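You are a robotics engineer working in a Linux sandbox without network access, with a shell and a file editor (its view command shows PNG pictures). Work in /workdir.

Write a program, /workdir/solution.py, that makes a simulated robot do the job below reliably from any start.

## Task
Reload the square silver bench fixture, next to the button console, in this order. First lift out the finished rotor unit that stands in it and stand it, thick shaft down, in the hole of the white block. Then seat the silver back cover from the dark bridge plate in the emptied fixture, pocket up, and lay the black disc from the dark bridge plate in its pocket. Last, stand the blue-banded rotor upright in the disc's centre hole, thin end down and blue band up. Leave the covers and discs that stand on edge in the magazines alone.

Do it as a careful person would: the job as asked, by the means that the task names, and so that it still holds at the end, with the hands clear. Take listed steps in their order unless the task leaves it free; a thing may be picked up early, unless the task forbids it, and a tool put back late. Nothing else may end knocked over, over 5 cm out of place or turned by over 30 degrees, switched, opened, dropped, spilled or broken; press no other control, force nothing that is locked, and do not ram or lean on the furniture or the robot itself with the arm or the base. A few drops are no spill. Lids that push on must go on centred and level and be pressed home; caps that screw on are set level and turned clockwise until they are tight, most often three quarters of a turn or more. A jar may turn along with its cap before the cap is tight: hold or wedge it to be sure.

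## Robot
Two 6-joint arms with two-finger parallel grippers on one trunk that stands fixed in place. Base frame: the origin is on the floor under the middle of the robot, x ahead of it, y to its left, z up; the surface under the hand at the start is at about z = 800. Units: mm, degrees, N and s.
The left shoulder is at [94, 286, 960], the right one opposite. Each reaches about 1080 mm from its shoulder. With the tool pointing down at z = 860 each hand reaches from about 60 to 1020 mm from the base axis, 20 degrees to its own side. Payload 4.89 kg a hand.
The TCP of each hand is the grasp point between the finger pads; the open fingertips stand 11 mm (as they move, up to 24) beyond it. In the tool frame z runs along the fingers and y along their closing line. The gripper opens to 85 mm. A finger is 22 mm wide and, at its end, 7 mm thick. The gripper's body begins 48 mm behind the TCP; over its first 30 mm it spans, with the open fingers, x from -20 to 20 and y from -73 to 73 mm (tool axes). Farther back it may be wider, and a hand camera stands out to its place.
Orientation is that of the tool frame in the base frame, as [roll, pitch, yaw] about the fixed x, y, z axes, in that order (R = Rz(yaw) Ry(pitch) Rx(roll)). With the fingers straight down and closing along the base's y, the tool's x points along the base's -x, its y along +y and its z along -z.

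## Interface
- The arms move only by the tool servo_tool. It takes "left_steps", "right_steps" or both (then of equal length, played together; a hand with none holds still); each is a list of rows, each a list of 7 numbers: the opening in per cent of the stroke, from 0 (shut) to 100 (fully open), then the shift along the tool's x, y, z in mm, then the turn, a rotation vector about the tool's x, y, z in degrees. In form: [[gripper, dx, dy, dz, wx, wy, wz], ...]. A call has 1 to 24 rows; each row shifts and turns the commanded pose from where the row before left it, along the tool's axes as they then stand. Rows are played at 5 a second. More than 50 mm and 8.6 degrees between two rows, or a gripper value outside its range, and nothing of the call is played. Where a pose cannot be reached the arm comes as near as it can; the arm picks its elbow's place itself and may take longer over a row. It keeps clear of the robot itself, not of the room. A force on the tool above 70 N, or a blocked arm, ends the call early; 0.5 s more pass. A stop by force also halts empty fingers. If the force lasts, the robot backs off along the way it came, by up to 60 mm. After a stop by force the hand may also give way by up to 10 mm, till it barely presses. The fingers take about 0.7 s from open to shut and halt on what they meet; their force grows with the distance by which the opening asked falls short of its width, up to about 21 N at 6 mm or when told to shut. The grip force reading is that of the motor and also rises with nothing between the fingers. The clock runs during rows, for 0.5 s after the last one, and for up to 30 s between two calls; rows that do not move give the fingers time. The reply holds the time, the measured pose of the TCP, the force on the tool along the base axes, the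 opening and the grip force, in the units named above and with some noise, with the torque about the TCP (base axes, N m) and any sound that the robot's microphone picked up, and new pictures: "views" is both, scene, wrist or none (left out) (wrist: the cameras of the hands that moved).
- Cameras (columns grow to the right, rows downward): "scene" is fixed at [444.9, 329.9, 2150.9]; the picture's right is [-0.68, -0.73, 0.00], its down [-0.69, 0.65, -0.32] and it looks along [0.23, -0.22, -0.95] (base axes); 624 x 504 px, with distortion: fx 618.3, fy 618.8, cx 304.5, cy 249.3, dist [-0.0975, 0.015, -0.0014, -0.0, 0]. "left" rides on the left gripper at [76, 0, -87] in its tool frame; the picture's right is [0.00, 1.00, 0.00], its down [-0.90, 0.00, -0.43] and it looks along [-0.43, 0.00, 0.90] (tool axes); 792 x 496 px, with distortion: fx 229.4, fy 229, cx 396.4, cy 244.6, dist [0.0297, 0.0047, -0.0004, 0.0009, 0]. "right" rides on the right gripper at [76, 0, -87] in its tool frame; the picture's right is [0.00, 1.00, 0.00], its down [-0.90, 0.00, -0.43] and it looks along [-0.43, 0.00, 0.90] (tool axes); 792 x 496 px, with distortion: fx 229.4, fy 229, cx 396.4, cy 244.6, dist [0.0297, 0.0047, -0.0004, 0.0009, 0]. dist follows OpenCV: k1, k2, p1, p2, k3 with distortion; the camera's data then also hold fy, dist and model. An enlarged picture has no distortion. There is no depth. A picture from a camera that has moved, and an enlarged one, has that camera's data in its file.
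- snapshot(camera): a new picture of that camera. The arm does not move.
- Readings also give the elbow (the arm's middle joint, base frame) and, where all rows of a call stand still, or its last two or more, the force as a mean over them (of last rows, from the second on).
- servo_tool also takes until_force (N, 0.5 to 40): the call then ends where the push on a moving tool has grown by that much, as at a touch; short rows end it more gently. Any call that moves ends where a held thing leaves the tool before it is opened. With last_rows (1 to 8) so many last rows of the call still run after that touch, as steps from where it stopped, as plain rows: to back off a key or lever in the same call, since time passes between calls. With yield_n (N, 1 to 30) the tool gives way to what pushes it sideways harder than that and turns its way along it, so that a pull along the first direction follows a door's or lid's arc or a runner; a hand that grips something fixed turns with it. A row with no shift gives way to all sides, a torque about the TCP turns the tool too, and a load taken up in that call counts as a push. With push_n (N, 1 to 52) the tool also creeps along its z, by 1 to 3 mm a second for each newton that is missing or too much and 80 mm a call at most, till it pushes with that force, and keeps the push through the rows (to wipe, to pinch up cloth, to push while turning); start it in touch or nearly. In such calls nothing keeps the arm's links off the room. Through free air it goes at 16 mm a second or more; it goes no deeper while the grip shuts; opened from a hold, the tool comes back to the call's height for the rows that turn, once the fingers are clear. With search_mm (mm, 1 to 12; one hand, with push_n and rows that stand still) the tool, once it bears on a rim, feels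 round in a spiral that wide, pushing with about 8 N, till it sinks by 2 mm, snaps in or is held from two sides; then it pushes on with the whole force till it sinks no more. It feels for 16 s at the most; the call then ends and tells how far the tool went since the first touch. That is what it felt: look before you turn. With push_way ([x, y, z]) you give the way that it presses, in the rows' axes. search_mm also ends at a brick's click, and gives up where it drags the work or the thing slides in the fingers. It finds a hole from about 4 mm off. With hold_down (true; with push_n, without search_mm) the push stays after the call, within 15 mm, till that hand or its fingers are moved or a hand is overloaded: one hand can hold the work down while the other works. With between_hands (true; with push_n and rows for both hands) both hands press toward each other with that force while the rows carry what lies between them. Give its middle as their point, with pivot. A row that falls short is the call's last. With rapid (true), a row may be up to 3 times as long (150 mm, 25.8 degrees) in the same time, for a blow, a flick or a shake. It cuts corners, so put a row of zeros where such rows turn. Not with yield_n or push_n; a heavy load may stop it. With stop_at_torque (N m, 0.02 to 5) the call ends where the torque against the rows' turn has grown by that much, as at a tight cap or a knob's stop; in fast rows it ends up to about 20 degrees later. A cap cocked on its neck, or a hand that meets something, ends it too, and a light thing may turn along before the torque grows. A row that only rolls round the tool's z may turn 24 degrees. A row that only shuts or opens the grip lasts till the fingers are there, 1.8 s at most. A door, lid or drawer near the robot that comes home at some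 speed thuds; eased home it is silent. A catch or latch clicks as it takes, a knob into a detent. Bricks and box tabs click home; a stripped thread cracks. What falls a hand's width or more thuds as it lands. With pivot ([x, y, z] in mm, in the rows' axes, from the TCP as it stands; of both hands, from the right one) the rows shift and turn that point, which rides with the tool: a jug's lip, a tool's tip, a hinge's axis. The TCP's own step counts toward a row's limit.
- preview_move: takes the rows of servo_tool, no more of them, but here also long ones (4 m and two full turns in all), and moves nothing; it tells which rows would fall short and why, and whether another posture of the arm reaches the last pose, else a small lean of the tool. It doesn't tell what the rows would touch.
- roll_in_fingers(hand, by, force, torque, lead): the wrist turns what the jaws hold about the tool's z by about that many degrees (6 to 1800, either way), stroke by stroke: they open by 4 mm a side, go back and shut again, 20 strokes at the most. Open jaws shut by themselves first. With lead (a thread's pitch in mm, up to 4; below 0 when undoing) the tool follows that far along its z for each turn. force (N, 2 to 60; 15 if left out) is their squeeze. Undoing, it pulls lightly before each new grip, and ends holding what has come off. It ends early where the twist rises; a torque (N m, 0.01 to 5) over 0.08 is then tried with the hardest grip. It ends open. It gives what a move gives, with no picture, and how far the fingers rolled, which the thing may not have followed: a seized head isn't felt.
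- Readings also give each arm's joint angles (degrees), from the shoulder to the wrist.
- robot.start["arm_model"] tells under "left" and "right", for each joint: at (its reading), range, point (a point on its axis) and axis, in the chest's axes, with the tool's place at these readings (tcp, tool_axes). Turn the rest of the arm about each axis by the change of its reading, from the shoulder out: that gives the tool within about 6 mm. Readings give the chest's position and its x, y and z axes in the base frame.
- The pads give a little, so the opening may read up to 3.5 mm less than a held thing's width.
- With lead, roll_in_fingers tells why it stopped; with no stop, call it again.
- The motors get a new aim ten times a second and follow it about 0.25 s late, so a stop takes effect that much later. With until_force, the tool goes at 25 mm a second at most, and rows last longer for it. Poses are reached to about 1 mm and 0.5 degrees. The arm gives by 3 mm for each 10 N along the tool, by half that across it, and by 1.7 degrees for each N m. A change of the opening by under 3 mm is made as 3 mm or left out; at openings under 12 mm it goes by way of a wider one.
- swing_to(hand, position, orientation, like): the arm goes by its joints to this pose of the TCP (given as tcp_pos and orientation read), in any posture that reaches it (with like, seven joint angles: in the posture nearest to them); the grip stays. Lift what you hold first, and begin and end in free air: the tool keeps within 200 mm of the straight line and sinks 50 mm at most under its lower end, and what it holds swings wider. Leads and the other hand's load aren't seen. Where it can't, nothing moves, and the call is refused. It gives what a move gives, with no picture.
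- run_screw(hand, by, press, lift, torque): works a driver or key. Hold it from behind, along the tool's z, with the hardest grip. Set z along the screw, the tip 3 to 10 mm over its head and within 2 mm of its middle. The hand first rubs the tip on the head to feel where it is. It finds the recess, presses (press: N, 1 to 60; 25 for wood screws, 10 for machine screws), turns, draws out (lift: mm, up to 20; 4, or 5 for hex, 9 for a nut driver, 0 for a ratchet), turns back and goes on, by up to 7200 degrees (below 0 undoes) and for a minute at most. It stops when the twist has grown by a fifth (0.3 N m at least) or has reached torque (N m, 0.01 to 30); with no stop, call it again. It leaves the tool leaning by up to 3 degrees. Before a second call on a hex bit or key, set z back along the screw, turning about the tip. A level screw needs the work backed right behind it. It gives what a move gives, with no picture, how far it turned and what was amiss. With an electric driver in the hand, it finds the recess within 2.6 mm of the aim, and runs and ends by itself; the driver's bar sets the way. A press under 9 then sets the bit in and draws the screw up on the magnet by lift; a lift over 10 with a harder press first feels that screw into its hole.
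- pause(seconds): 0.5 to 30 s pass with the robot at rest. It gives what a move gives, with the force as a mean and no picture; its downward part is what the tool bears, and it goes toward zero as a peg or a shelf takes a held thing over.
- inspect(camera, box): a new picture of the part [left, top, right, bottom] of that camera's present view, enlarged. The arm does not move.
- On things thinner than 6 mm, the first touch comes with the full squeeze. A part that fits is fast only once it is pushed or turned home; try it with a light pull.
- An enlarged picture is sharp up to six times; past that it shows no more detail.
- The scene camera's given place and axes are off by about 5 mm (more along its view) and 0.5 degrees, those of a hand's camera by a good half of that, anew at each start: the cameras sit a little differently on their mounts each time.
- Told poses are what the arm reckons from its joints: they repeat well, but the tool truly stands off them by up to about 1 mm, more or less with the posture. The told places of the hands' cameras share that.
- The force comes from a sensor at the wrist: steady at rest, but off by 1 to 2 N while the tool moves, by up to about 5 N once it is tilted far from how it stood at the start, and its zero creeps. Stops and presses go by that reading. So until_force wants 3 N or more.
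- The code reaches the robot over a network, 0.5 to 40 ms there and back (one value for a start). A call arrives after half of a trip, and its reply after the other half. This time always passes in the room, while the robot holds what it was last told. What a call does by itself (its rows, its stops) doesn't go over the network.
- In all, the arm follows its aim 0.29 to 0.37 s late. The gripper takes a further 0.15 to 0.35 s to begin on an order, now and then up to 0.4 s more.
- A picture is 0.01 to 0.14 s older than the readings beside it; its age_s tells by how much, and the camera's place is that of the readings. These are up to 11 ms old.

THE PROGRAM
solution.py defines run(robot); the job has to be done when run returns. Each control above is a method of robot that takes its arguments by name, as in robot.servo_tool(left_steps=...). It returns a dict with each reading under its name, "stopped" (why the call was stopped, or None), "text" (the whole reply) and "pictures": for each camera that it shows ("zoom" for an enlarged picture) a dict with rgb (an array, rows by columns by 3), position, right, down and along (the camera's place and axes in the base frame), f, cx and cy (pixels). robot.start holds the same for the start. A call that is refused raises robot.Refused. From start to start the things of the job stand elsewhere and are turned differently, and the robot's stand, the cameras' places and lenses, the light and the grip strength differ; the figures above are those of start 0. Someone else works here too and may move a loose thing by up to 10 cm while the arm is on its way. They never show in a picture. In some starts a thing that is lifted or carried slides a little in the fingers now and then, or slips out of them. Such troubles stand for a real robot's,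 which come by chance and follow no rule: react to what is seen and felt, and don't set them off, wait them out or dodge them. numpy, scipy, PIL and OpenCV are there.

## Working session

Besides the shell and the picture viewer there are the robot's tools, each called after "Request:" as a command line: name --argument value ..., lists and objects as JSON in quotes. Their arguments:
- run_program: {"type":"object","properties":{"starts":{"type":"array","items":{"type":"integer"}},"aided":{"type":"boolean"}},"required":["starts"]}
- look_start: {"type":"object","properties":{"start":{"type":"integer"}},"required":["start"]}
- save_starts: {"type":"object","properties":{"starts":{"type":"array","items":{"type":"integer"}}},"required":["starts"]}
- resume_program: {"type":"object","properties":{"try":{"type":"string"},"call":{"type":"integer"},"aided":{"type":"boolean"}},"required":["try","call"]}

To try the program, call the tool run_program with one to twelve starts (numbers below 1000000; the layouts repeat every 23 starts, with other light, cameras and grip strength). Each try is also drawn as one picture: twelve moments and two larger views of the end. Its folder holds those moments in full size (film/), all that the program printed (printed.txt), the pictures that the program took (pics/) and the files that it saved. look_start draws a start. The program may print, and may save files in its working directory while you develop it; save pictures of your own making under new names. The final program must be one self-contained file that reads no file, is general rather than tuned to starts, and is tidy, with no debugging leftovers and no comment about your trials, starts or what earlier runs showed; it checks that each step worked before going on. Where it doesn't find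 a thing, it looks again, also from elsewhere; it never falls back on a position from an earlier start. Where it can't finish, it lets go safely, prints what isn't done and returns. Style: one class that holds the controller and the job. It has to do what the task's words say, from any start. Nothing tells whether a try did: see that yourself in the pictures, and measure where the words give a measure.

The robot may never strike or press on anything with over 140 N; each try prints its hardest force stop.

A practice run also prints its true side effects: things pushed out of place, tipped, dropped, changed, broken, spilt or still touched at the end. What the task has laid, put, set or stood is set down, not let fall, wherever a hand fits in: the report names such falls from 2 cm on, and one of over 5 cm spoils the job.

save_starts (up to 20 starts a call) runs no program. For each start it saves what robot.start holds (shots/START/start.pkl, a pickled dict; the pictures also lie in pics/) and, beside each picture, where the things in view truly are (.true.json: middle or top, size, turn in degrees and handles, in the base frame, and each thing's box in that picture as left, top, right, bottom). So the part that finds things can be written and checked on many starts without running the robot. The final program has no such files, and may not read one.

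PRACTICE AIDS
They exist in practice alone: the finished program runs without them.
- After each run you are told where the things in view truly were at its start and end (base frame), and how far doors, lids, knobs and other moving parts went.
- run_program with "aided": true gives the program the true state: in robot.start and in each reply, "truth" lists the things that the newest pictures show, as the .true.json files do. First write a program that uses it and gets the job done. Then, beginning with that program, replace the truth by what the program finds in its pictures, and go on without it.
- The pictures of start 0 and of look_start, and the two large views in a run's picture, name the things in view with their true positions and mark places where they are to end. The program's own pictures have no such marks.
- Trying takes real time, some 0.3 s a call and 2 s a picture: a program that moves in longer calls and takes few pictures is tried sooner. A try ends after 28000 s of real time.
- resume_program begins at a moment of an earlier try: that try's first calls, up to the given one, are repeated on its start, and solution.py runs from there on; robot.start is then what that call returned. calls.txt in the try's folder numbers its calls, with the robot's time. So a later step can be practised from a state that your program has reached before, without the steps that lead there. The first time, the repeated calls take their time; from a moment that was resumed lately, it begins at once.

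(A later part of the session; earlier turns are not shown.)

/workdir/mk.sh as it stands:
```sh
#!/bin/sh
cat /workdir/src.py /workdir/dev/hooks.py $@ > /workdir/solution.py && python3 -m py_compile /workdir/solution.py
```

```bash
cd /workdir && sed -n 700,1100p src.py; cat dev/hooks.py; cat dev/off.py
```

```text
            a, b = (self.within_reach(hand, shifted(pose, (height - pose[2, 3]) * UP)) for pose in (start, goal))
            if clear(a, b, wanted) and clear(start, a, min(at_start, 10)) and clear(b, goal, min(at_goal, 10)):
                way = [a, b, goal]
        if not way:
            raise RuntimeError('there is no clear way')
        for other in SIDE:
            if other != hand and not np.allclose(goal, self.parked(hand)):
                self.park(other)
        for pose in way:
            if norm(pose - self.tcp(hand)) > 2 or pose is goal:
                self.go(hand, pose, 30 if held else 45)
        self.settle(hand, goal)

    @staticmethod
    def parked(hand):
        return tool((430, 470 * SIDE[hand], 1090))

    def park(self, hand):
        if not (self.held and self.held[0] == hand) and norm(self.tcp(hand)[:3, 3] - self.parked(hand)[:3, 3]) > 20:
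            self.travel(hand, self.parked(hand))

    # Finding things

    @staticmethod
    def middle(name, pose):
        return apply(pose, (0, 0, SIZE[name][1] / 2))

    def find(self, name):
        """Places a thing roughly, with the scene camera if that sees it."""
        if name in self.at:
            for hand in SIDE:
                self.park(hand)
            if self.look('scene', name):
                return
        if not any(True for _ in self.sightings(name)):
            raise LookupError(f'the {name} is nowhere to be seen')

    def survey(self, name):
        """Measures a thing from close by, searching for it if need be. Returns the hand that saw it."""
        for _ in itertools.chain([None], self.sightings(name)):
            hand = self.view(name, self.at[name])
            if hand and self.look(hand, name):
                for other, pose in list(self.at.items()):
                    near = norm(self.middle(other, pose) - self.middle(name, self.at[name])) < 170
                    if near and other not in (name, 'fixture') and name in STEPS and not self.in_base(other):
                        self.look(hand, other)
                return hand
        raise LookupError(f'the {name} is nowhere to be seen')

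    def sightings(self, name):
        """Searches with the scene camera, then with the hands, and yields each time the thing seems found."""
        (x0, x1), (y0, y1) = WORK_AREA

        def areas(columns, rows):
            half = (x1 - x0) / columns / 2, (y1 - y0) / rows / 2
            return [(apply(self.station(), (x0 + half[0] * (2 * i + 1), y0 + half[1] * (2 * j + 1), 3)), half)
                    for i in range(columns) for j in range(rows)]

        def confirmed(camera, places):
            guesses = [guess for place in places for guess in self.search(camera, name, *place)]
            tried = []
            for _, pose in sorted(guesses, key=lambda guess: -guess[0]):
                middle = self.middle(name, pose)
                if len(tried) < 4 and sum(norm(middle - other) < 30 for other in tried) < 2:
                    tried.append(middle)
                    if self.look(camera, name, pose):
                        return True
            return False

        last = self.middle(name, self.at[name]) if name in self.at else self.station()[:3, 3]
        for _ in range(2):
            for hand in SIDE:
                self.park(hand)
            if confirmed('scene', areas(2, 2)):
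                yield
        places = sorted(areas(3, 4), key=lambda place: norm(place[0] - last))
        for place in [] if self.held else [(np.r_[last[:2], BENCH + 3], (110, 110))] + places:
            hand = self.view('disc', frame(place[0]), 250)
            if hand and confirmed(hand, [place]):
                yield

    def view(self, name, pose, nearest=110):
        """Brings a hand's camera over a thing and returns that hand, or None if neither gets there."""
        middle, obstacles = self.middle(name, pose), self.obstacles()
        best_tilt = 45 if name in SHAFTS and slant(pose) < 45 else 5
        options = []
        for hand, tilt, aside, extra in itertools.product(SIDE, (5, 15, 25, 35, 45, 55), (0, -30, 30), (0, 40, 90)):
            reach = middle - self.shoulder[hand]
            goal = backed(tool(middle, direction(reach) + aside, tilt), nearest + extra)
            waiting = norm(self.tcp(hand)[:3, 3] - self.parked(hand)[:3, 3]) < 20
            cost = abs(tilt - best_tilt) + abs(aside) / 3 + extra / 3 + norm(reach) / 15 + 10 * waiting
            options.append((cost, hand, goal))
        for _, hand, goal in sorted(options, key=lambda option: option[0]):
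            if self.room(hand, goal, obstacles, 85, least_bend=20) > 35:
                self.opening[hand] = 85
                self.travel(hand, goal)
                return hand
        return None

    def search(self, camera, name, centre, half):
        """Scored guesses at where the thing rests in an area, however it is turned."""
        yaws = {'disc': [0], 'rotor': [0], 'fixture': range(-21, 22, 7)}.get(name, range(0, 90, 8))
        poses = [frame(centre, yaw) for yaw in yaws]
        if name in SHAFTS and 'fixture' in self.at:
            tilt, height = LYING[name]
            poses += [frame(centre + height * UP, yaw, tilt) @ frame((0, 0, -80)) for yaw in range(0, 360, 8)]
        spans = [(-half[0], half[0]), (-half[1], half[1])]
        corners = itertools.product(*[(low - 50, high + 50) for low, high in spans], (0, 100))
        picture = self.picture(camera, centre + np.array(list(corners)))
        if not picture:
            return []
        model = 'capped' if name == 'unit' else name
        guesses = self.scan(picture, model, poses, grid(4, *spans, (0, 0)), 2.4, self.covers(camera, name))
        others = [self.middle(other, pose) for other, pose in self.at.items()
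                  if other not in [name, 'fixture'] + self.bases(name) and name != 'fixture']
        return [(score, pose) for score, pose in guesses
                if all(norm(self.middle(name, pose) - other) > 30 for other in others)][:12]

    def look(self, camera, name, guess=None, exact=False):
        """Measures a resting thing near where it is thought to be, and tells whether it is there."""
        guess = self.at[name] if guess is None else guess
        middle = self.middle(name, guess)
        picture = self.picture(camera, self.bounds(name, guess, 8 if exact else 30))
        if not picture:
            return False
        covers = self.covers(camera, name)
        model = 'capped' if name == 'unit' and camera == 'scene' else name
        lying = name in SHAFTS and slant(guess) > 45
        yaws = range(-8, 9, 4) if lying else [0] if model in ('disc', 'rotor', 'unit') else range(-45, 45, 5)
        poses = [turned(guess, middle, yaw * UP) for yaw in yaws]
        if exact:
            score, pose = self.match(picture, model, [guess], 1, [(-5, 5), (-5, 5), (-1, 1)], (3, 3, 1, .1, .1, 2),
                                     middle, covers)
        elif camera == 'scene' or name in ('block', 'fixture'):
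            score, pose = self.match(picture, model, poses, 2, [(-28, 28), (-28, 28), (-4 * (camera in SIDE), 0)],
                                     (5, 5, 3, .1, 5 * lying + .1, 5), middle, covers)
        else:
            score, pose = self.match_freely(picture, name, poses, middle, covers)
        if score < LEAST_MATCH[name]:
            return False
        self.at[name] = pose
        return True

    def match_freely(self, picture, name, poses, middle, covers):
        """Fits a thing that may rest on something or askew, and levels it if it is all but level."""
        spans = [(-30, 30), (-30, 30), (-max(6, middle[2] - BENCH - SIZE[name][1] / 2), 27)]
        spread = 5, 5, 5, 6, 6, 6
        score, pose = self.match(picture, name, poses, 3, spans, spread, middle, covers)
        if score < LEAST_MATCH[name] + .1:
            tilts = [tilt * frame(yaw=yaw + tilt)[:3, 0] for tilt in (12, 24) for yaw in range(0, 360, 60)]
            askew = [turned(pose, middle, tilt) for pose in poses[::2] for tilt in tilts]
            score, pose = max((score, pose), self.match(picture, name, askew, 4, spans, spread, middle, covers),
                              key=lambda result: result[0])
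        axis = pose[:3, 2]
        level = UP if slant(pose) < 45 else axis * [1, 1, 0] / norm(axis[:2])
        turn = np.degrees(np.cross(axis, level))
        if norm(turn) < 2 and score >= LEAST_MATCH[name]:
            middle = self.middle(name, pose)
            return self.fit(picture, name, turned(pose, middle, turn), (3, 3, 3, .1, .1, 3), middle, covers, 1)
        return score, pose

    def check_hold(self):
        """Measures how the thing now sits in the fingers, and tells whether it could."""
        hand, name, _ = self.held
        tcp, guess = self.tcp(hand), self.held_pose()
        picture = self.picture(hand, self.bounds(name, guess, 12))
        pivot = apply(tcp, (0, 0, 8))
        poses = [turned(guess, pivot, angle * tcp[:3, 1]) for angle in range(-27, 28, 3)]
        score, pose = self.match(picture, name, poses, 1.2, [(-18, 18), (0, 0), (-18, 18)], (4, 1.5, 4, 1.5, 6, 1.5),
                                 pivot, self.covers(hand, name), tcp[:3, :3])
        if score >= LEAST_MATCH[name]:
            self.held = hand, name, self.aligned(name, inv(tcp) @ pose)
        return score >= LEAST_MATCH[name]

    def calibrate(self, hand):
        """Corrects the place of a hand's camera by where it sees the finger pads."""
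        for opening in (85, 70, 55):
            self.fingers(hand, opening)
            tcp, edges = self.tcp(hand), pads(self.gap(hand))
            picture = self.picture(hand, apply(tcp, np.vstack([edges[:, :3] + shift for shift in (-10, 10)])))
            score, pose = self.match(picture, edges, [tcp], 1, [(-10, 10), (-10, 10), (-14, 14)],
                                     (4, 4, 4, .25, .25, .25), picture['pose'][:3, 3], [], tcp[:3, :3])
            if score > LEAST_MATCH['pads']:
                self.mount[hand] = inv(pose) @ tcp @ self.mount[hand]
                return
        raise LookupError(f'the {hand} camera does not show the fingers')

    @staticmethod
    def bounds(name, pose, margin):
        radius, height = SIZE[name]
        return apply(pose, np.vstack([ring(radius + margin, z)[:, :3] for z in (-margin, height + margin)]))

    def covers(self, camera, name):
        """The solids, with their poses, that may hide a thing from a camera."""
        covers = [(SOLIDS[other], pose) for other, pose in self.at.items() if other != name]
        if self.held and self.held[1] != name:
            covers.append((SOLIDS[self.held[1]], self.held_pose()))
        if camera in SIDE:
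            covers.append((hand_solids(self.gap(camera)), self.tcp(camera)))
        return covers

    # Pictures

    def picture(self, camera, points):
        """The edges in an enlarged picture of these points; None if they are out of view."""
        lens = self.lens[camera]
        pose = self.tcp(camera) @ self.mount[camera] if camera in SIDE else self.mount[camera]
        local = apply(inv(pose), points)
        rays = local[:, :2] / np.maximum(local[:, 2:], 10)
        rays *= 1 + lens.get('dist', [0])[0] * np.minimum((rays ** 2).sum(1, keepdims=True), 1)
        size = np.array(lens['rgb'].shape[1::-1])
        spots = np.clip(rays * lens['f'] + [lens['cx'], lens['cy']], 0, size)
        if np.ptp(spots, axis=0).min() < 4:
            return None
        half = np.maximum(np.ptp(spots, axis=0), size / 6) / 2
        centre = np.clip((spots.min(0) + spots.max(0)) / 2, half, size - half)
        box = tuple(int(round(value)) for value in (*(centre - half), *(centre + half)))
        if (camera, box) not in self.pictures:
            zoom = self.robot.inspect(camera=camera, box=list(box))['pictures']['zoom']
            lens = np.array([[zoom['f'], 0, zoom['cx']], [0, zoom['f'], zoom['cy']], [0, 0, 1]])
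            self.pictures[camera, box] = dict(self.edges(zoom['rgb']), pose=pose, f=zoom['f'], rgb=zoom['rgb'],
                                              projection=lens @ inv(pose)[:3], trees={})
        return self.pictures[camera, box]

    @staticmethod
    def edges(rgb):
        """Edge points to a fraction of a pixel, and the way toward their brighter side."""
        grey = cv2.GaussianBlur(np.log(rgb.astype(np.float32) @ np.float32([.55, .3, .15]) + 70), (0, 0), 1.2)
        gx, gy = cv2.Sobel(grey, -1, 1, 0), cv2.Sobel(grey, -1, 0, 1)
        strength = np.hypot(gx, gy)
        gain = 100 / max(np.percentile(strength, 30), .015)
        scaled = [np.clip(g * gain, -23000, 23000).astype(np.int16) for g in (gx, gy)]
        on = cv2.Canny(*scaled, 300, 600, L2gradient=True) > 0
        pixels = np.argwhere(on)[:, ::-1]
        ways = np.c_[gx[on], gy[on]] / strength[on][:, None]
        a, b, c = (map_coordinates(strength, (pixels + k * ways).T[::-1], order=1) for k in (-1, 0, 1))
        peak = np.clip((c - a) / np.maximum(4 * b - 2 * a - 2 * c, 1e-6), -.7, .7)
        return dict(pixels=pixels, spots=pixels + peak[:, None] * ways, ways=ways)

    @staticmethod
    def project(picture, points):
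        image = points @ picture['projection'][:, :3].T + picture['projection'][:, 3]
        return image[:, :2] / image[:, 2:]

    def outline(self, picture, model, pose, covers):
        """The model's edge samples that the camera sees: points, pixels, normals, and which have a bright side."""
        eye = picture['pose'][:3, 3]
        if isinstance(model, str):
            samples, covers = [EDGES[model]], [(SOLIDS[model], pose)] + covers
            x, y, _ = apply(inv(pose), eye)
            for (radius, foot, top), side in itertools.product(BARRELS.get(model, []), (-1, 1)):
                if np.hypot(x, y) > 1.2 * radius:
                    angle = np.arctan2(y, x) + side * np.arccos(radius / np.hypot(x, y))
                    flank = radius * np.cos(angle), radius * np.sin(angle)
                    samples.append(line((*flank, foot), (*flank, top), 0, 2))
            model = np.vstack(samples)
        points = apply(pose, model[:, :3])
        far = norm(eye - points, axis=1, keepdims=True)
        sight = points[:, None] + ((eye - points) / far)[:, None] * np.minimum(.8 * 1.22 ** np.arange(28), far)[..., None]
        seen = (points - eye) @ picture['pose'][:3, 2] > 20
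        for parts, place in covers:
            x, y, z = np.moveaxis(apply(inv(place), sight), -1, 0)
            r = np.hypot(x, y)
            for mx, my, hx, hy, radius, bore, foot, top in parts if r.min() < 130 else []:
                seen &= ~((abs(x - mx) < hx - .15) & (abs(y - my) < hy - .15) & (r < radius - .15) & (r > bore + .15)
                          & (z > foot + .1) & (z < top - .1)).any(1)
        points, model = points[seen], model[seen]
        pixels = self.project(picture, points)
        along = self.project(picture, points + .1 * model[:, 3:6] @ pose[:3, :3].T) - pixels
        normals = np.c_[along[:, 1], -along[:, 0]] / (norm(along, axis=1, keepdims=True) + 1e-9)
        return points, pixels, normals, model[:, 6] > 0

    def scan(self, picture, model, poses, shifts, tolerance, covers):
        """Tries every pose at every shift, and returns the best of each with their scores, best first."""
        height, width, _ = picture['rgb'].shape
        far = norm(poses[0][:3, 3] - picture['pose'][:3, 3])
        blur = max(1., tolerance * picture['f'] / far)
        # How near each pixel is to an edge: by direction with its sign, by direction alone, and to blue.
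        maps = np.zeros((37, height, width), np.float32)
        angles = np.arctan2(picture['ways'][:, 1], picture['ways'][:, 0])
        for sector in range(24):
            blank = np.ones((height, width), np.uint8)
            blank[tuple(picture['pixels'][np.cos(angles - sector * np.pi / 12) > .96].T[::-1])] = 0
            maps[sector] = np.exp(-.5 * np.minimum(cv2.distanceTransform(blank, cv2.DIST_L2, 3) / blur, 6) ** 2)
        maps[24:36] = np.maximum(maps[:12], maps[12:24])
        for nearness in maps[:36]:
            nearness -= .6 * cv2.blur(nearness, (int(12 * blur),) * 2)
        red, _, blue = np.moveaxis(picture['rgb'].astype(np.float32), -1, 0)
        maps[36] = cv2.dilate(np.float32(blue - red > .28 * (blue + red + 20)), np.ones((int(3 * blur),) * 2))
        projection = picture['projection'] + np.outer([.5, .5, 0], picture['projection'][2])
        tiles = np.unique(np.round((shifts - shifts.mean(0)) / (.35 * far)), axis=0, return_inverse=True)[1].ravel()
        guesses = []
        for tile, pose in itertools.product(range(tiles.max() + 1), poses):
            part = shifts[tiles == tile]
            points, _, normals, signed = self.outline(picture, model, shifted(pose, part.mean(0)), covers)
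            if len(points) < 30:
                continue
            sectors = np.round(np.arctan2(normals[:, 1], normals[:, 0]) * 12 / np.pi).astype(int)
            some = np.linspace(0, len(points) - 1, 120).astype(int)
            points, layers = points[some] - part.mean(0), np.where(signed, sectors % 24, 24 + sectors % 12)[some]
            if isinstance(model, str) and model == 'rotor' and far > 300:
                points, layers = np.vstack([points, [apply(pose, BLUE_BAND)] * 20]), np.r_[layers, [36] * 20]
            x, y, z = (np.float32(projection[:, :3] @ points.T + projection[:, 3:])[:, None]
                       + np.float32(projection[:, :3] @ part.T)[..., None])
            rows, columns = np.int32((y / z).clip(0, height - 1)), np.int32((x / z).clip(0, width - 1))
            scores = maps.take((np.int32(layers) * height + rows) * width + columns).mean(1)
            for _ in range(2):
                best = scores.argmax()
                guesses.append((scores[best], shifted(pose, part[best])))
                scores[abs(part - part[best]).max(1) < 3 * tolerance] = -1
        return sorted(guesses, key=lambda guess: -guess[0])

    def fit(self, picture, model, pose, spread, pivot, covers, tolerance, axes=np.eye(3)):
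        """Draws a pose onto the nearest edges, by about the spread (mm and degrees along the axes) at most.

        Returns the share of the outline that then has an edge, in the direction where that is least, and the pose.
        """
        stiffness = 1 / np.r_[spread[:3], np.radians(spread[3:])] ** 2
        limit = np.array(picture['rgb'].shape[1::-1]) - 3
        total = np.zeros(6)
        for tolerance in np.r_[np.geomspace(tolerance, .5, 5), .5, .5, .5]:
            points, pixels, normals, signed = self.outline(picture, model, pose, covers)
            shown = ((pixels > 2) & (pixels < limit)).all(1)
            points, pixels, normals, signed = points[shown], pixels[shown], normals[shown], signed[shown]
            if len(points) < 30 or len(picture['spots']) < 30:
                return 0., pose
            scale = ((points - picture['pose'][:3, 3]) @ picture['pose'][:3, 2]).mean() / picture['f']
            width = max(tolerance / scale, 1.2)
            weight = 3 * 2 ** (round(2 * np.log2(width)) / 2)
            if weight not in picture['trees']:
                picture['trees'][weight] = cKDTree(np.c_[picture['spots'], weight * picture['ways']])
            apart, index = picture['trees'][weight].query(
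                [np.c_[pixels, weight * normals], np.c_[pixels, weight * np.where(signed[:, None], normals, -normals)]])
            hit = np.exp(-.5 * (apart.min(0) / width) ** 2)
            miss = ((picture['spots'][np.choose(apart.argmin(0), index)] - pixels) * normals).sum(1) * scale
            slope = np.stack([((self.project(picture, points + .1 * axis) - pixels) * normals).sum(1)
                              for axis in np.eye(3)], 1) * scale / .1
            slope = np.c_[slope @ axes, np.cross(points - pivot, slope) @ axes]
            trust = hit / (width * scale) ** 2
            change = np.linalg.solve(slope.T @ (slope * trust[:, None]) + np.diag(stiffness),
                                     slope.T @ (trust * miss) - stiffness * total)
            total += change
            pose = shifted(turned(pose, pivot, np.degrees(axes @ change[3:])), axes @ change[:3])
        shares = np.linalg.solve(normals.T @ normals + 1e-3 * np.eye(2), normals.T @ (normals * hit[:, None]))
        return np.linalg.eigvals(shares).real.min(), pose

    def match(self, picture, model, poses, step, spans, spread, pivot, covers, axes=np.eye(3)):
        """Scans the poses over the spans and fits the likeliest; returns the best score and pose."""
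        guesses = self.scan(picture, model, poses, grid(step, *spans) @ axes.T, .7 * step, covers)
        fits = [self.fit(picture, model, pose, spread, pivot, covers, max(step, 1.2), axes) for _, pose in guesses[:5]]
        return max(fits, key=lambda result: result[0], default=(0., poses[0]))


def run(robot):
    FixtureReloader(robot).run()


# ---------------- development hooks (not part of the final program)
import pickle as _pk, time as _tm, traceback as _tb, builtins as _bi
np.set_printoptions(precision=1, suppress=True, linewidth=200)
_NAMES={'unit':'pressed rotor unit','capped':'pressed rotor unit','cover':'back cover','disc':'inertia disc','rotor':'blue banded rotor','fixture':'bench fixture nest','block':'unit stand well'}
_log=open('log.txt','w')
def _p(*a):
    _log.write(' '.join(map(str,a))+'\n'); _log.flush()
def print(*a):
    _p('PRINT',*a); _bi.print(*a)
class _Spy:
    def __init__(s,r): s.r=r; s.start=r.start; s.Refused=r.Refused; s.truth={}; s.note(r.start)
    def note(s,x):
        for t in x.get('truth',[]): s.truth[t['name']]=t
        return x
    def __getattr__(s,k): return lambda **a: s.note(getattr(s.r,k)(**a))
class Dev(FixtureReloader):
    n=0; ctx=''
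    def err(s,model,pose):
        t=s.robot.truth.get(_NAMES.get(model)) if isinstance(model,str) else None
        if not t: return ''
        z={'unit':80,'capped':80,'rotor':80,'cover':12,'disc':4.3,'block':6,'fixture':20}[model]
        return 'err %s tilt %.1f/%s'%(apply(pose,(0,0,z))-np.array(t.get('centre') or t['top']),slant(pose),t.get('tilt'))
    def match(s,picture,model,poses,step,spans,spread,pivot,covers,axes=np.eye(3)):
        t=_tm.process_time(); sc,pose=super().match(picture,model,poses,step,spans,spread,pivot,covers,axes); s.n+=1
        nm=model if isinstance(model,str) else 'pads'
        _p('  [%03d] t%.0f %s %s %.2f at %s %s (%.1fs)'%(s.n,s.reading['t'],s.ctx,nm,sc,pose[:3,3],s.err(model,pose),_tm.process_time()-t))
        im=(255*(picture['rgb'][...,::-1]/255.)**.75).astype(np.uint8)
        for q in s.outline(picture,model,pose,covers)[1]:
            if np.abs(q).max()<5000: cv2.circle(im,tuple(np.round(q*8).astype(int)),10,(0,255,0),-1,cv2.LINE_AA,3)
        cv2.putText(im,'%d %s %s %.2f'%(s.n,s.ctx,nm,sc),(5,25),0,.8,(0,255,255),2); cv2.imwrite('m%03d.jpg'%s.n,im)
        ok,png=cv2.imencode('.png',picture['rgb'])
        _pk.dump(dict(png=png,pic={k:picture[k] for k in('pose','f','projection')},args=(model,poses,step,spans,spread,pivot,covers,axes),ctx=s.ctx,result=(sc,pose),truth=dict(s.robot.truth)),open('m%03d.pkl'%s.n,'wb'))
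        return sc,pose
    def look(s,camera,name,guess=None,exact=False):
        s.ctx=camera[0]+(':exact' if exact else ':wide'); return super().look(camera,name,guess,exact)
    def check_hold(s):
        s.ctx=s.held[0][0]+':held'; old=s.held[2]; r=super().check_hold(); new=s.held[2]; nm=s.held[1]
        d=s.middle(nm,new)-s.middle(nm,old); a=np.degrees(np.arccos(min(1,old[:3,2]@new[:3,2])))
        if norm(d)>2 or a>1.5: _p('     slid',d,'%.1f deg'%a)
        return r
    def search(s,camera,name,centre,half):
        t=_tm.process_time(); g=super().search(camera,name,centre,half)
        _p('  search',camera,name,centre[:2],['%.2f %s'%(a,s.middle(name,b)[:2].round()) for a,b in g[:1]],'%.1fs'%(_tm.process_time()-t)); return g
    def pick(s,name,hand,grip):
        _p('PICK',name,hand,tool_angles(s.at[name]@grip),'grip at',grip[:3,3]); return super().pick(name,hand,grip)
    def release(s):
        h,n,_=s.held; _p('RELEASE',n,'off seat',s.held_pose()[:3,3]-s.seat(n)[:3,3],'slant %.1f'%slant(s.held_pose()),'tool',tool_angles(s.tcp(h)),'F',s.reading[h+'_wrist_force']); return super().release()
    def seated(s,name):
        r=super().seated(name)
        if s.in_base(name): _p('  seated?',name,r,s.at[name][:3,3]-s.seat(name)[:3,3],'%.1f'%slant(s.at[name]))
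        return r
    def servo(s,hand,rows,**o):
        try: return super().servo(hand,rows,**o)
        finally:
            st=s.reading['stopped']
            if st: _p('  stop t%.0f'%s.reading['t'],'touch' if 'as was asked' in st else st[:110],s.reading[hand+'_tcp_pos'],s.reading[hand+'_wrist_force'],s.gap(hand))
    def move(s,name):
        _p('MOVE',name,'t%.0f'%s.reading['t']); return super().move(name)
def run(robot):
    try: Dev(_Spy(robot)).run()
    except Exception:
        _p(_tb.format_exc()); raise
import sys,pickle,time; sys.path[:0]=['/workdir','/workdir/dev']
from src import *
import json
np.set_printoptions(precision=1,suppress=True,linewidth=170)
def truth(s):
    T={}
    for c in ['scene','left','right']:
        for t in json.load(open(f'/workdir/shots/{s%23}/pics/000_{c}.true.json'))['things']: T[t['name']]=t
    return T
class Fake:
    class Refused(Exception): pass
    def __init__(s,k): s.start=pickle.load(open(f'/workdir/shots/{k}/start.pkl','rb'))
class Kin(FixtureReloader):
    verbose=True; picks=0
    def servo(s,hand,rows,**o):
        T=s.tcp(hand)
        for r in rows:
            assert norm(r[1:4])<=50 and norm(r[4:])<=8.6
            M=np.eye(4); M[:3,3]=r[1:4]; M[:3,:3]=Rotation.from_rotvec(r[4:],degrees=True).as_matrix(); T=T@M
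            assert s.arm(hand,T,1) is not None,('reach',T[:3,3],tool_angles(T))
            if o and s.held and (T@s.held[2])[2,3]<s.floor(T@s.held[2]): stop=True; break
        else: stop=False
        s.reading=dict(s.reading); s.reading[hand+'_tcp_pos']=T[:3,3]; s.reading[hand+'_orientation']=Rotation.from_matrix(T[:3,:3]).as_euler('xyz',degrees=True)
        s.reading[hand+'_finger_gap']=rows[0][0]*.85 or s.width; return stop
    def floor(s,T):
        n=s.held[1]
        if norm(T[:2,3]-s.seat(n)[:2,3])<10: return s.seat(n)[2,3]+(8 if n=='disc' else 0)
        return T[2,3]+(800-s.spheres(n,T)[:,2].min())
    def look(s,*a,**k): return True
    def check_hold(s): s.held=s.held[0],s.held[1],s.aligned(s.held[1],s.held[2]); return True
    def get_ready(s):
        for h in SIDE: s.park(h)
    def pick(s,name,hand,grip):
        s.width=STEPS[name]['width']; s.line+=' | %s %s %d,%d,%d'%(name,hand[0],*tool_angles(s.at[name]@grip).round()); return super().pick(name,hand,grip)
    def release(s):
        s.line+=' > %d,%d'%(*tool_angles(s.tcp(s.held[0])).round()[:2],); n=s.held[1]; super().release()
        if s.in_base(n): s.at[n][2,3]=s.seat(n)[2,3]
def make(k):
    j=Kin(Fake(k)); T=truth(k); F=T['bench fixture nest']['top']; j.line=''
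    j.at['fixture']=frame([*F[:2],800]); j.at['unit']=frame([*F[:2],804])
    b=T.get('unit stand well',dict(top=[F[0]+480,F[1]-380],yaw=20)); j.at['block']=frame([*b['top'][:2],806],b['yaw'])
    for n,m in(('cover','back cover'),('disc','inertia disc')): j.at[n]=frame([*T[m]['centre'][:2],806],T[m]['yaw'])
    j.at['rotor']=frame(T['blue banded rotor']['centre'],0,90)@frame((0,0,-80)); return j
if __name__=='__main__':
    import src
    for k in map(int,sys.argv[1:]):
        j=make(k); t=time.time(); src.print=lambda *a: None if a[0].startswith('Done') else print('   ',*a); j.run(); print(k,j.line,'%.0fs'%(time.time()-t))
```

```bash
cd /workdir && OMP_NUM_THREADS=1 python3 dev/off.py $(seq 0 22) 2>&1 | tail -60; ./mk.sh
```

```text
0  | unit l -60,65,0 > -51,65 | cover l 1,20,0 > 0,20 | disc l -4,0,0 > -15,0 | rotor l 9,19,-25 > 0,21 | rotor l 0,-35,0 > 0,55 2s
1  | unit r 30,65,0 > 27,65 | cover l -38,40,0 > 0,40 | disc l 34,24,0 > 30,24 | rotor r 0,13,0 > 0,13 | rotor l 0,-35,0 > 0,55 2s
2  | unit r 30,65,0 > 22,65 | cover l -22,8,0 > 0,8 | disc l 1,0,0 > 0,0 | rotor r 0,21,0 > 0,21 | rotor l 0,-35,0 > 0,55 1s
3  | unit r 30,65,0 > 45,65 | cover l 12,28,0 > 0,28 | disc l -15,0,0 > -15,0 | rotor r 0,21,0 > 0,21 | rotor l 0,-35,0 > 0,55 1s
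4  | unit r 15,65,0 > 12,65 | cover l -40,28,0 > 0,28 | disc l -23,0,0 > -30,0 | rotor l 0,21,0 > 0,21 | rotor l 0,-35,0 > 15,55 1s
5  | unit r 30,65,0 > 28,65 | cover l 33,44,0 > 0,44 | disc l -7,4,0 > -15,4 | rotor l 9,36,-15 > 0,37 | rotor l 0,-25,0 > 0,65 1s
6  | unit r 30,65,0 > 20,65 | cover l -3,20,0 > 0,20 | disc l -6,20,0 > -15,20 | rotor r 0,13,0 > 0,13 | rotor l 0,-35,0 > 0,55 1s
7  | unit r 30,65,0 > 30,65 | cover l 3,32,0 > 0,32 | disc l -12,0,0 > -15,0 | rotor r 3,13,-12 > 0,13 | rotor l 0,-35,0 > 0,55 2s
8  | unit r 30,65,0 > 20,65 | cover l 37,44,0 > 0,44 | disc l -25,4,0 > -30,4 | rotor r 0,21,0 > 0,21 | rotor l 0,-35,0 > 0,55 1s
9  | unit r 30,65,0 > 51,65 | cover l -18,40,0 > 0,40 | disc l -12,0,0 > -15,0 | rotor r 0,29,0 > 0,29 | rotor l 0,-25,0 > 0,65 1s
10  | unit r 30,65,0 > 23,65 | cover l 20,0,0 > 0,0 | disc l -3,0,0 > 0,0 | rotor r 0,21,0 > 0,21 | rotor l 0,-35,0 > 0,55 1s
11  | unit r 30,65,0 > 19,65 | cover l -49,28,0 > 0,28 | disc l -17,0,0 > -15,0 | rotor r 0,29,0 > 0,29 | rotor l 0,-25,0 > 0,65 1s
12  | unit r 30,65,0 > 20,65 | cover l 9,40,0 > 0,40 | disc l 3,20,0 > 0,20 | rotor r 0,29,0 > 0,29 | rotor l 0,-25,0 > 0,65 1s
13  | unit r 30,65,0 > 20,65 | cover l 8,40,0 > 0,40 | disc l 26,36,0 > 15,36 | rotor r 0,13,0 > 0,13 | rotor l 0,-35,0 > 0,55 1s
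14  | unit r 30,65,0 > 36,65 | cover l 24,40,0 > 0,40 | disc l -8,0,0 > -15,0 | rotor r 0,21,0 > 0,21 | rotor l 0,-35,0 > 0,55 1s
15  | unit r 30,65,0 > 46,65 | cover l 32,0,0 > 0,0 | disc l -20,4,0 > -30,4 | rotor r 0,13,0 > 0,13 | rotor l 0,-35,0 > 0,55 2s
16  | unit r 30,65,0 > 31,65 | cover l 4,36,0 > 0,36 | disc l -21,0,0 > -30,0 | rotor r 0,21,0 > 0,21 | rotor l 0,-35,0 > 0,55 1s
17  | unit r 30,65,0 > 28,65 | cover l -6,8,0 > 0,8 | disc l -8,0,0 > -15,0 | rotor r 0,29,0 > 0,29 | rotor l 0,-25,0 > 0,65 1s
18  | unit r 30,65,0 > 20,65 | cover l 45,44,0 > 0,44 | disc l -12,0,0 > -15,0 | rotor r 0,21,0 > 0,21 | rotor l 0,-35,0 > 0,55 1s
19  | unit r 30,65,0 > 20,65 | cover l -30,36,0 > 0,36 | disc l -10,8,0 > -15,8 | rotor r 0,21,0 > 0,21 | rotor l 0,-35,0 > 0,55 1s
20  | unit r 30,65,0 > 33,65 | cover l -43,8,0 > 0,8 | disc l -3,0,0 > 0,0 | rotor r 0,21,0 > 0,21 | rotor l 0,-35,0 > 0,55 1s
21  | unit l 15,65,0 > -24,65 | cover l -79,32,0 > -90,32 | disc l 2,4,0 > 0,4 | rotor l 0,21,0 > 0,21 | rotor l 0,-35,0 > 15,55 1s
22  | unit l 15,65,0 > -56,65 | cover l -35,40,0 > 0,40 | disc l -4,0,0 > -15,0 | rotor l 0,21,0 > 0,21 | rotor l 0,-35,0 > 15,55 1s
```

Request:
run_program --starts '[5]' --aided true

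```text
start 5: the program ran to its end; ended at 534 s after 487 calls; force stops 1, the hardest at 70 N; side effects: none; picture: runs/010_start5/film.png
truly, at the start (base frame, mm): pressed rotor unit middle [650.0, 225.0, 884.0], turned -90.0 degrees; unit stand well top [1094.0, -232.0, 812.0], turned 88.0 degrees; back cover middle [1094.0, 416.0, 818.0], turned -57.0 degrees; bench fixture nest top [650.0, 225.0, 820.0], turned -90.0 degrees; inertia disc middle [941.0, 285.0, 810.0], turned -82.0 degrees; back cover pocket top [1094.0, 416.0, 819.0], turned -69.0 degrees; blue banded rotor middle [1050.0, 30.0, 826.0], turned -90.0 degrees; inertia disc bore top [941.0, 285.0, 791.0], turned -94.0 degrees; back cover of the pressed unit middle [650.0, 225.0, 947.0], turned to 0.0 degrees (shut 0.0, open 360.0); red emergency stop middle [665.0, -155.0, 858.0], slid to 0.0 (shut 0.0, open 8.0); press power switch middle [626.0, -100.0, 844.0], turned to 90.0 degrees (shut 0.0, open 90.0); counter reset button middle [622.0, -50.0, 839.0], slid to -0.0 (shut 0.0, open 4.0); press button middle [622.0, 0.0, 839.0], slid to -0.0 (shut 0.0, open 4.0); back button middle [622.0, 50.0, 839.0], slid to -0.0 (shut 0.0, open 4.0); index button middle [622.0, 100.0, 839.0], slid to -0.0 (shut 0.0, open 4.0); green rack middle [645.0, -340.0, 811.0], turned -90.0 degrees
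truly, at the end (base frame, mm): pressed rotor unit middle [1094.0, -232.0, 892.0], turned -88.0 degrees; unit stand well top [1094.0, -232.0, 812.0], turned 88.0 degrees; back cover middle [648.0, 227.0, 832.0], turned -91.0 degrees; bench fixture nest top [650.0, 225.0, 820.0], turned -90.0 degrees; inertia disc middle [650.0, 226.0, 837.0], turned -83.0 degrees; back cover pocket top [648.0, 227.0, 833.0], turned -103.0 degrees; blue banded rotor middle [809.0, 406.0, 820.0], turned 90.0 degrees; inertia disc bore top [650.0, 226.0, 818.0], turned -95.0 degrees; grey rag middle [440.0, -611.0, 801.0], its own corners [[338.0, -536.0, 801.0], [339.0, -540.0, 803.0], [540.0, -540.0, 802.0], [539.0, -539.0, 801.0]], 52% lying open; red reject tray middle [660.0, -560.0, 815.0], turned -90.0 degrees; green rack middle [645.0, -340.0, 811.0], turned -90.0 degrees; bench scale middle [460.0, -800.0, 809.0], turned -90.0 degrees
truly, parts that move: back cover of the pressed unit turns from 0 (shut) to 360 (open) degrees: 0 at the start, -0.4 to 0 on the way, -0.4 at the end; red emergency stop slides from 0 (shut) to 8 (open) mm: 0 at the start, 0 to 0 on the way, 0 at the end; press power switch turns from 0 (shut) to 90 (open) degrees: 90 at the start, 90 to 90 on the way, 90 at the end; counter reset button slides from 0 (shut) to 4 (open) mm: -0 at the start, -0 to -0 on the way, -0 at the end; press button slides from 0 (shut) to 4 (open) mm: -0 at the start, -0 to -0 on the way, -0 at the end; back button slides from 0 (shut) to 4 (open) mm: -0 at the start, -0 to -0 on the way, -0 at the end; index button slides from 0 (shut) to 4 (open) mm: -0 at the start, -0 to -0 on the way, -0 at the end; station A slide slides from 0 (shut) to 62 (open) mm: -0 at the start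, -0 to -0 on the way, -0 at the end
disc: the grip missed; trying again
rotor: it does not go in; trying again
Not done (the disc is nowhere to be seen): rotor into disc
```

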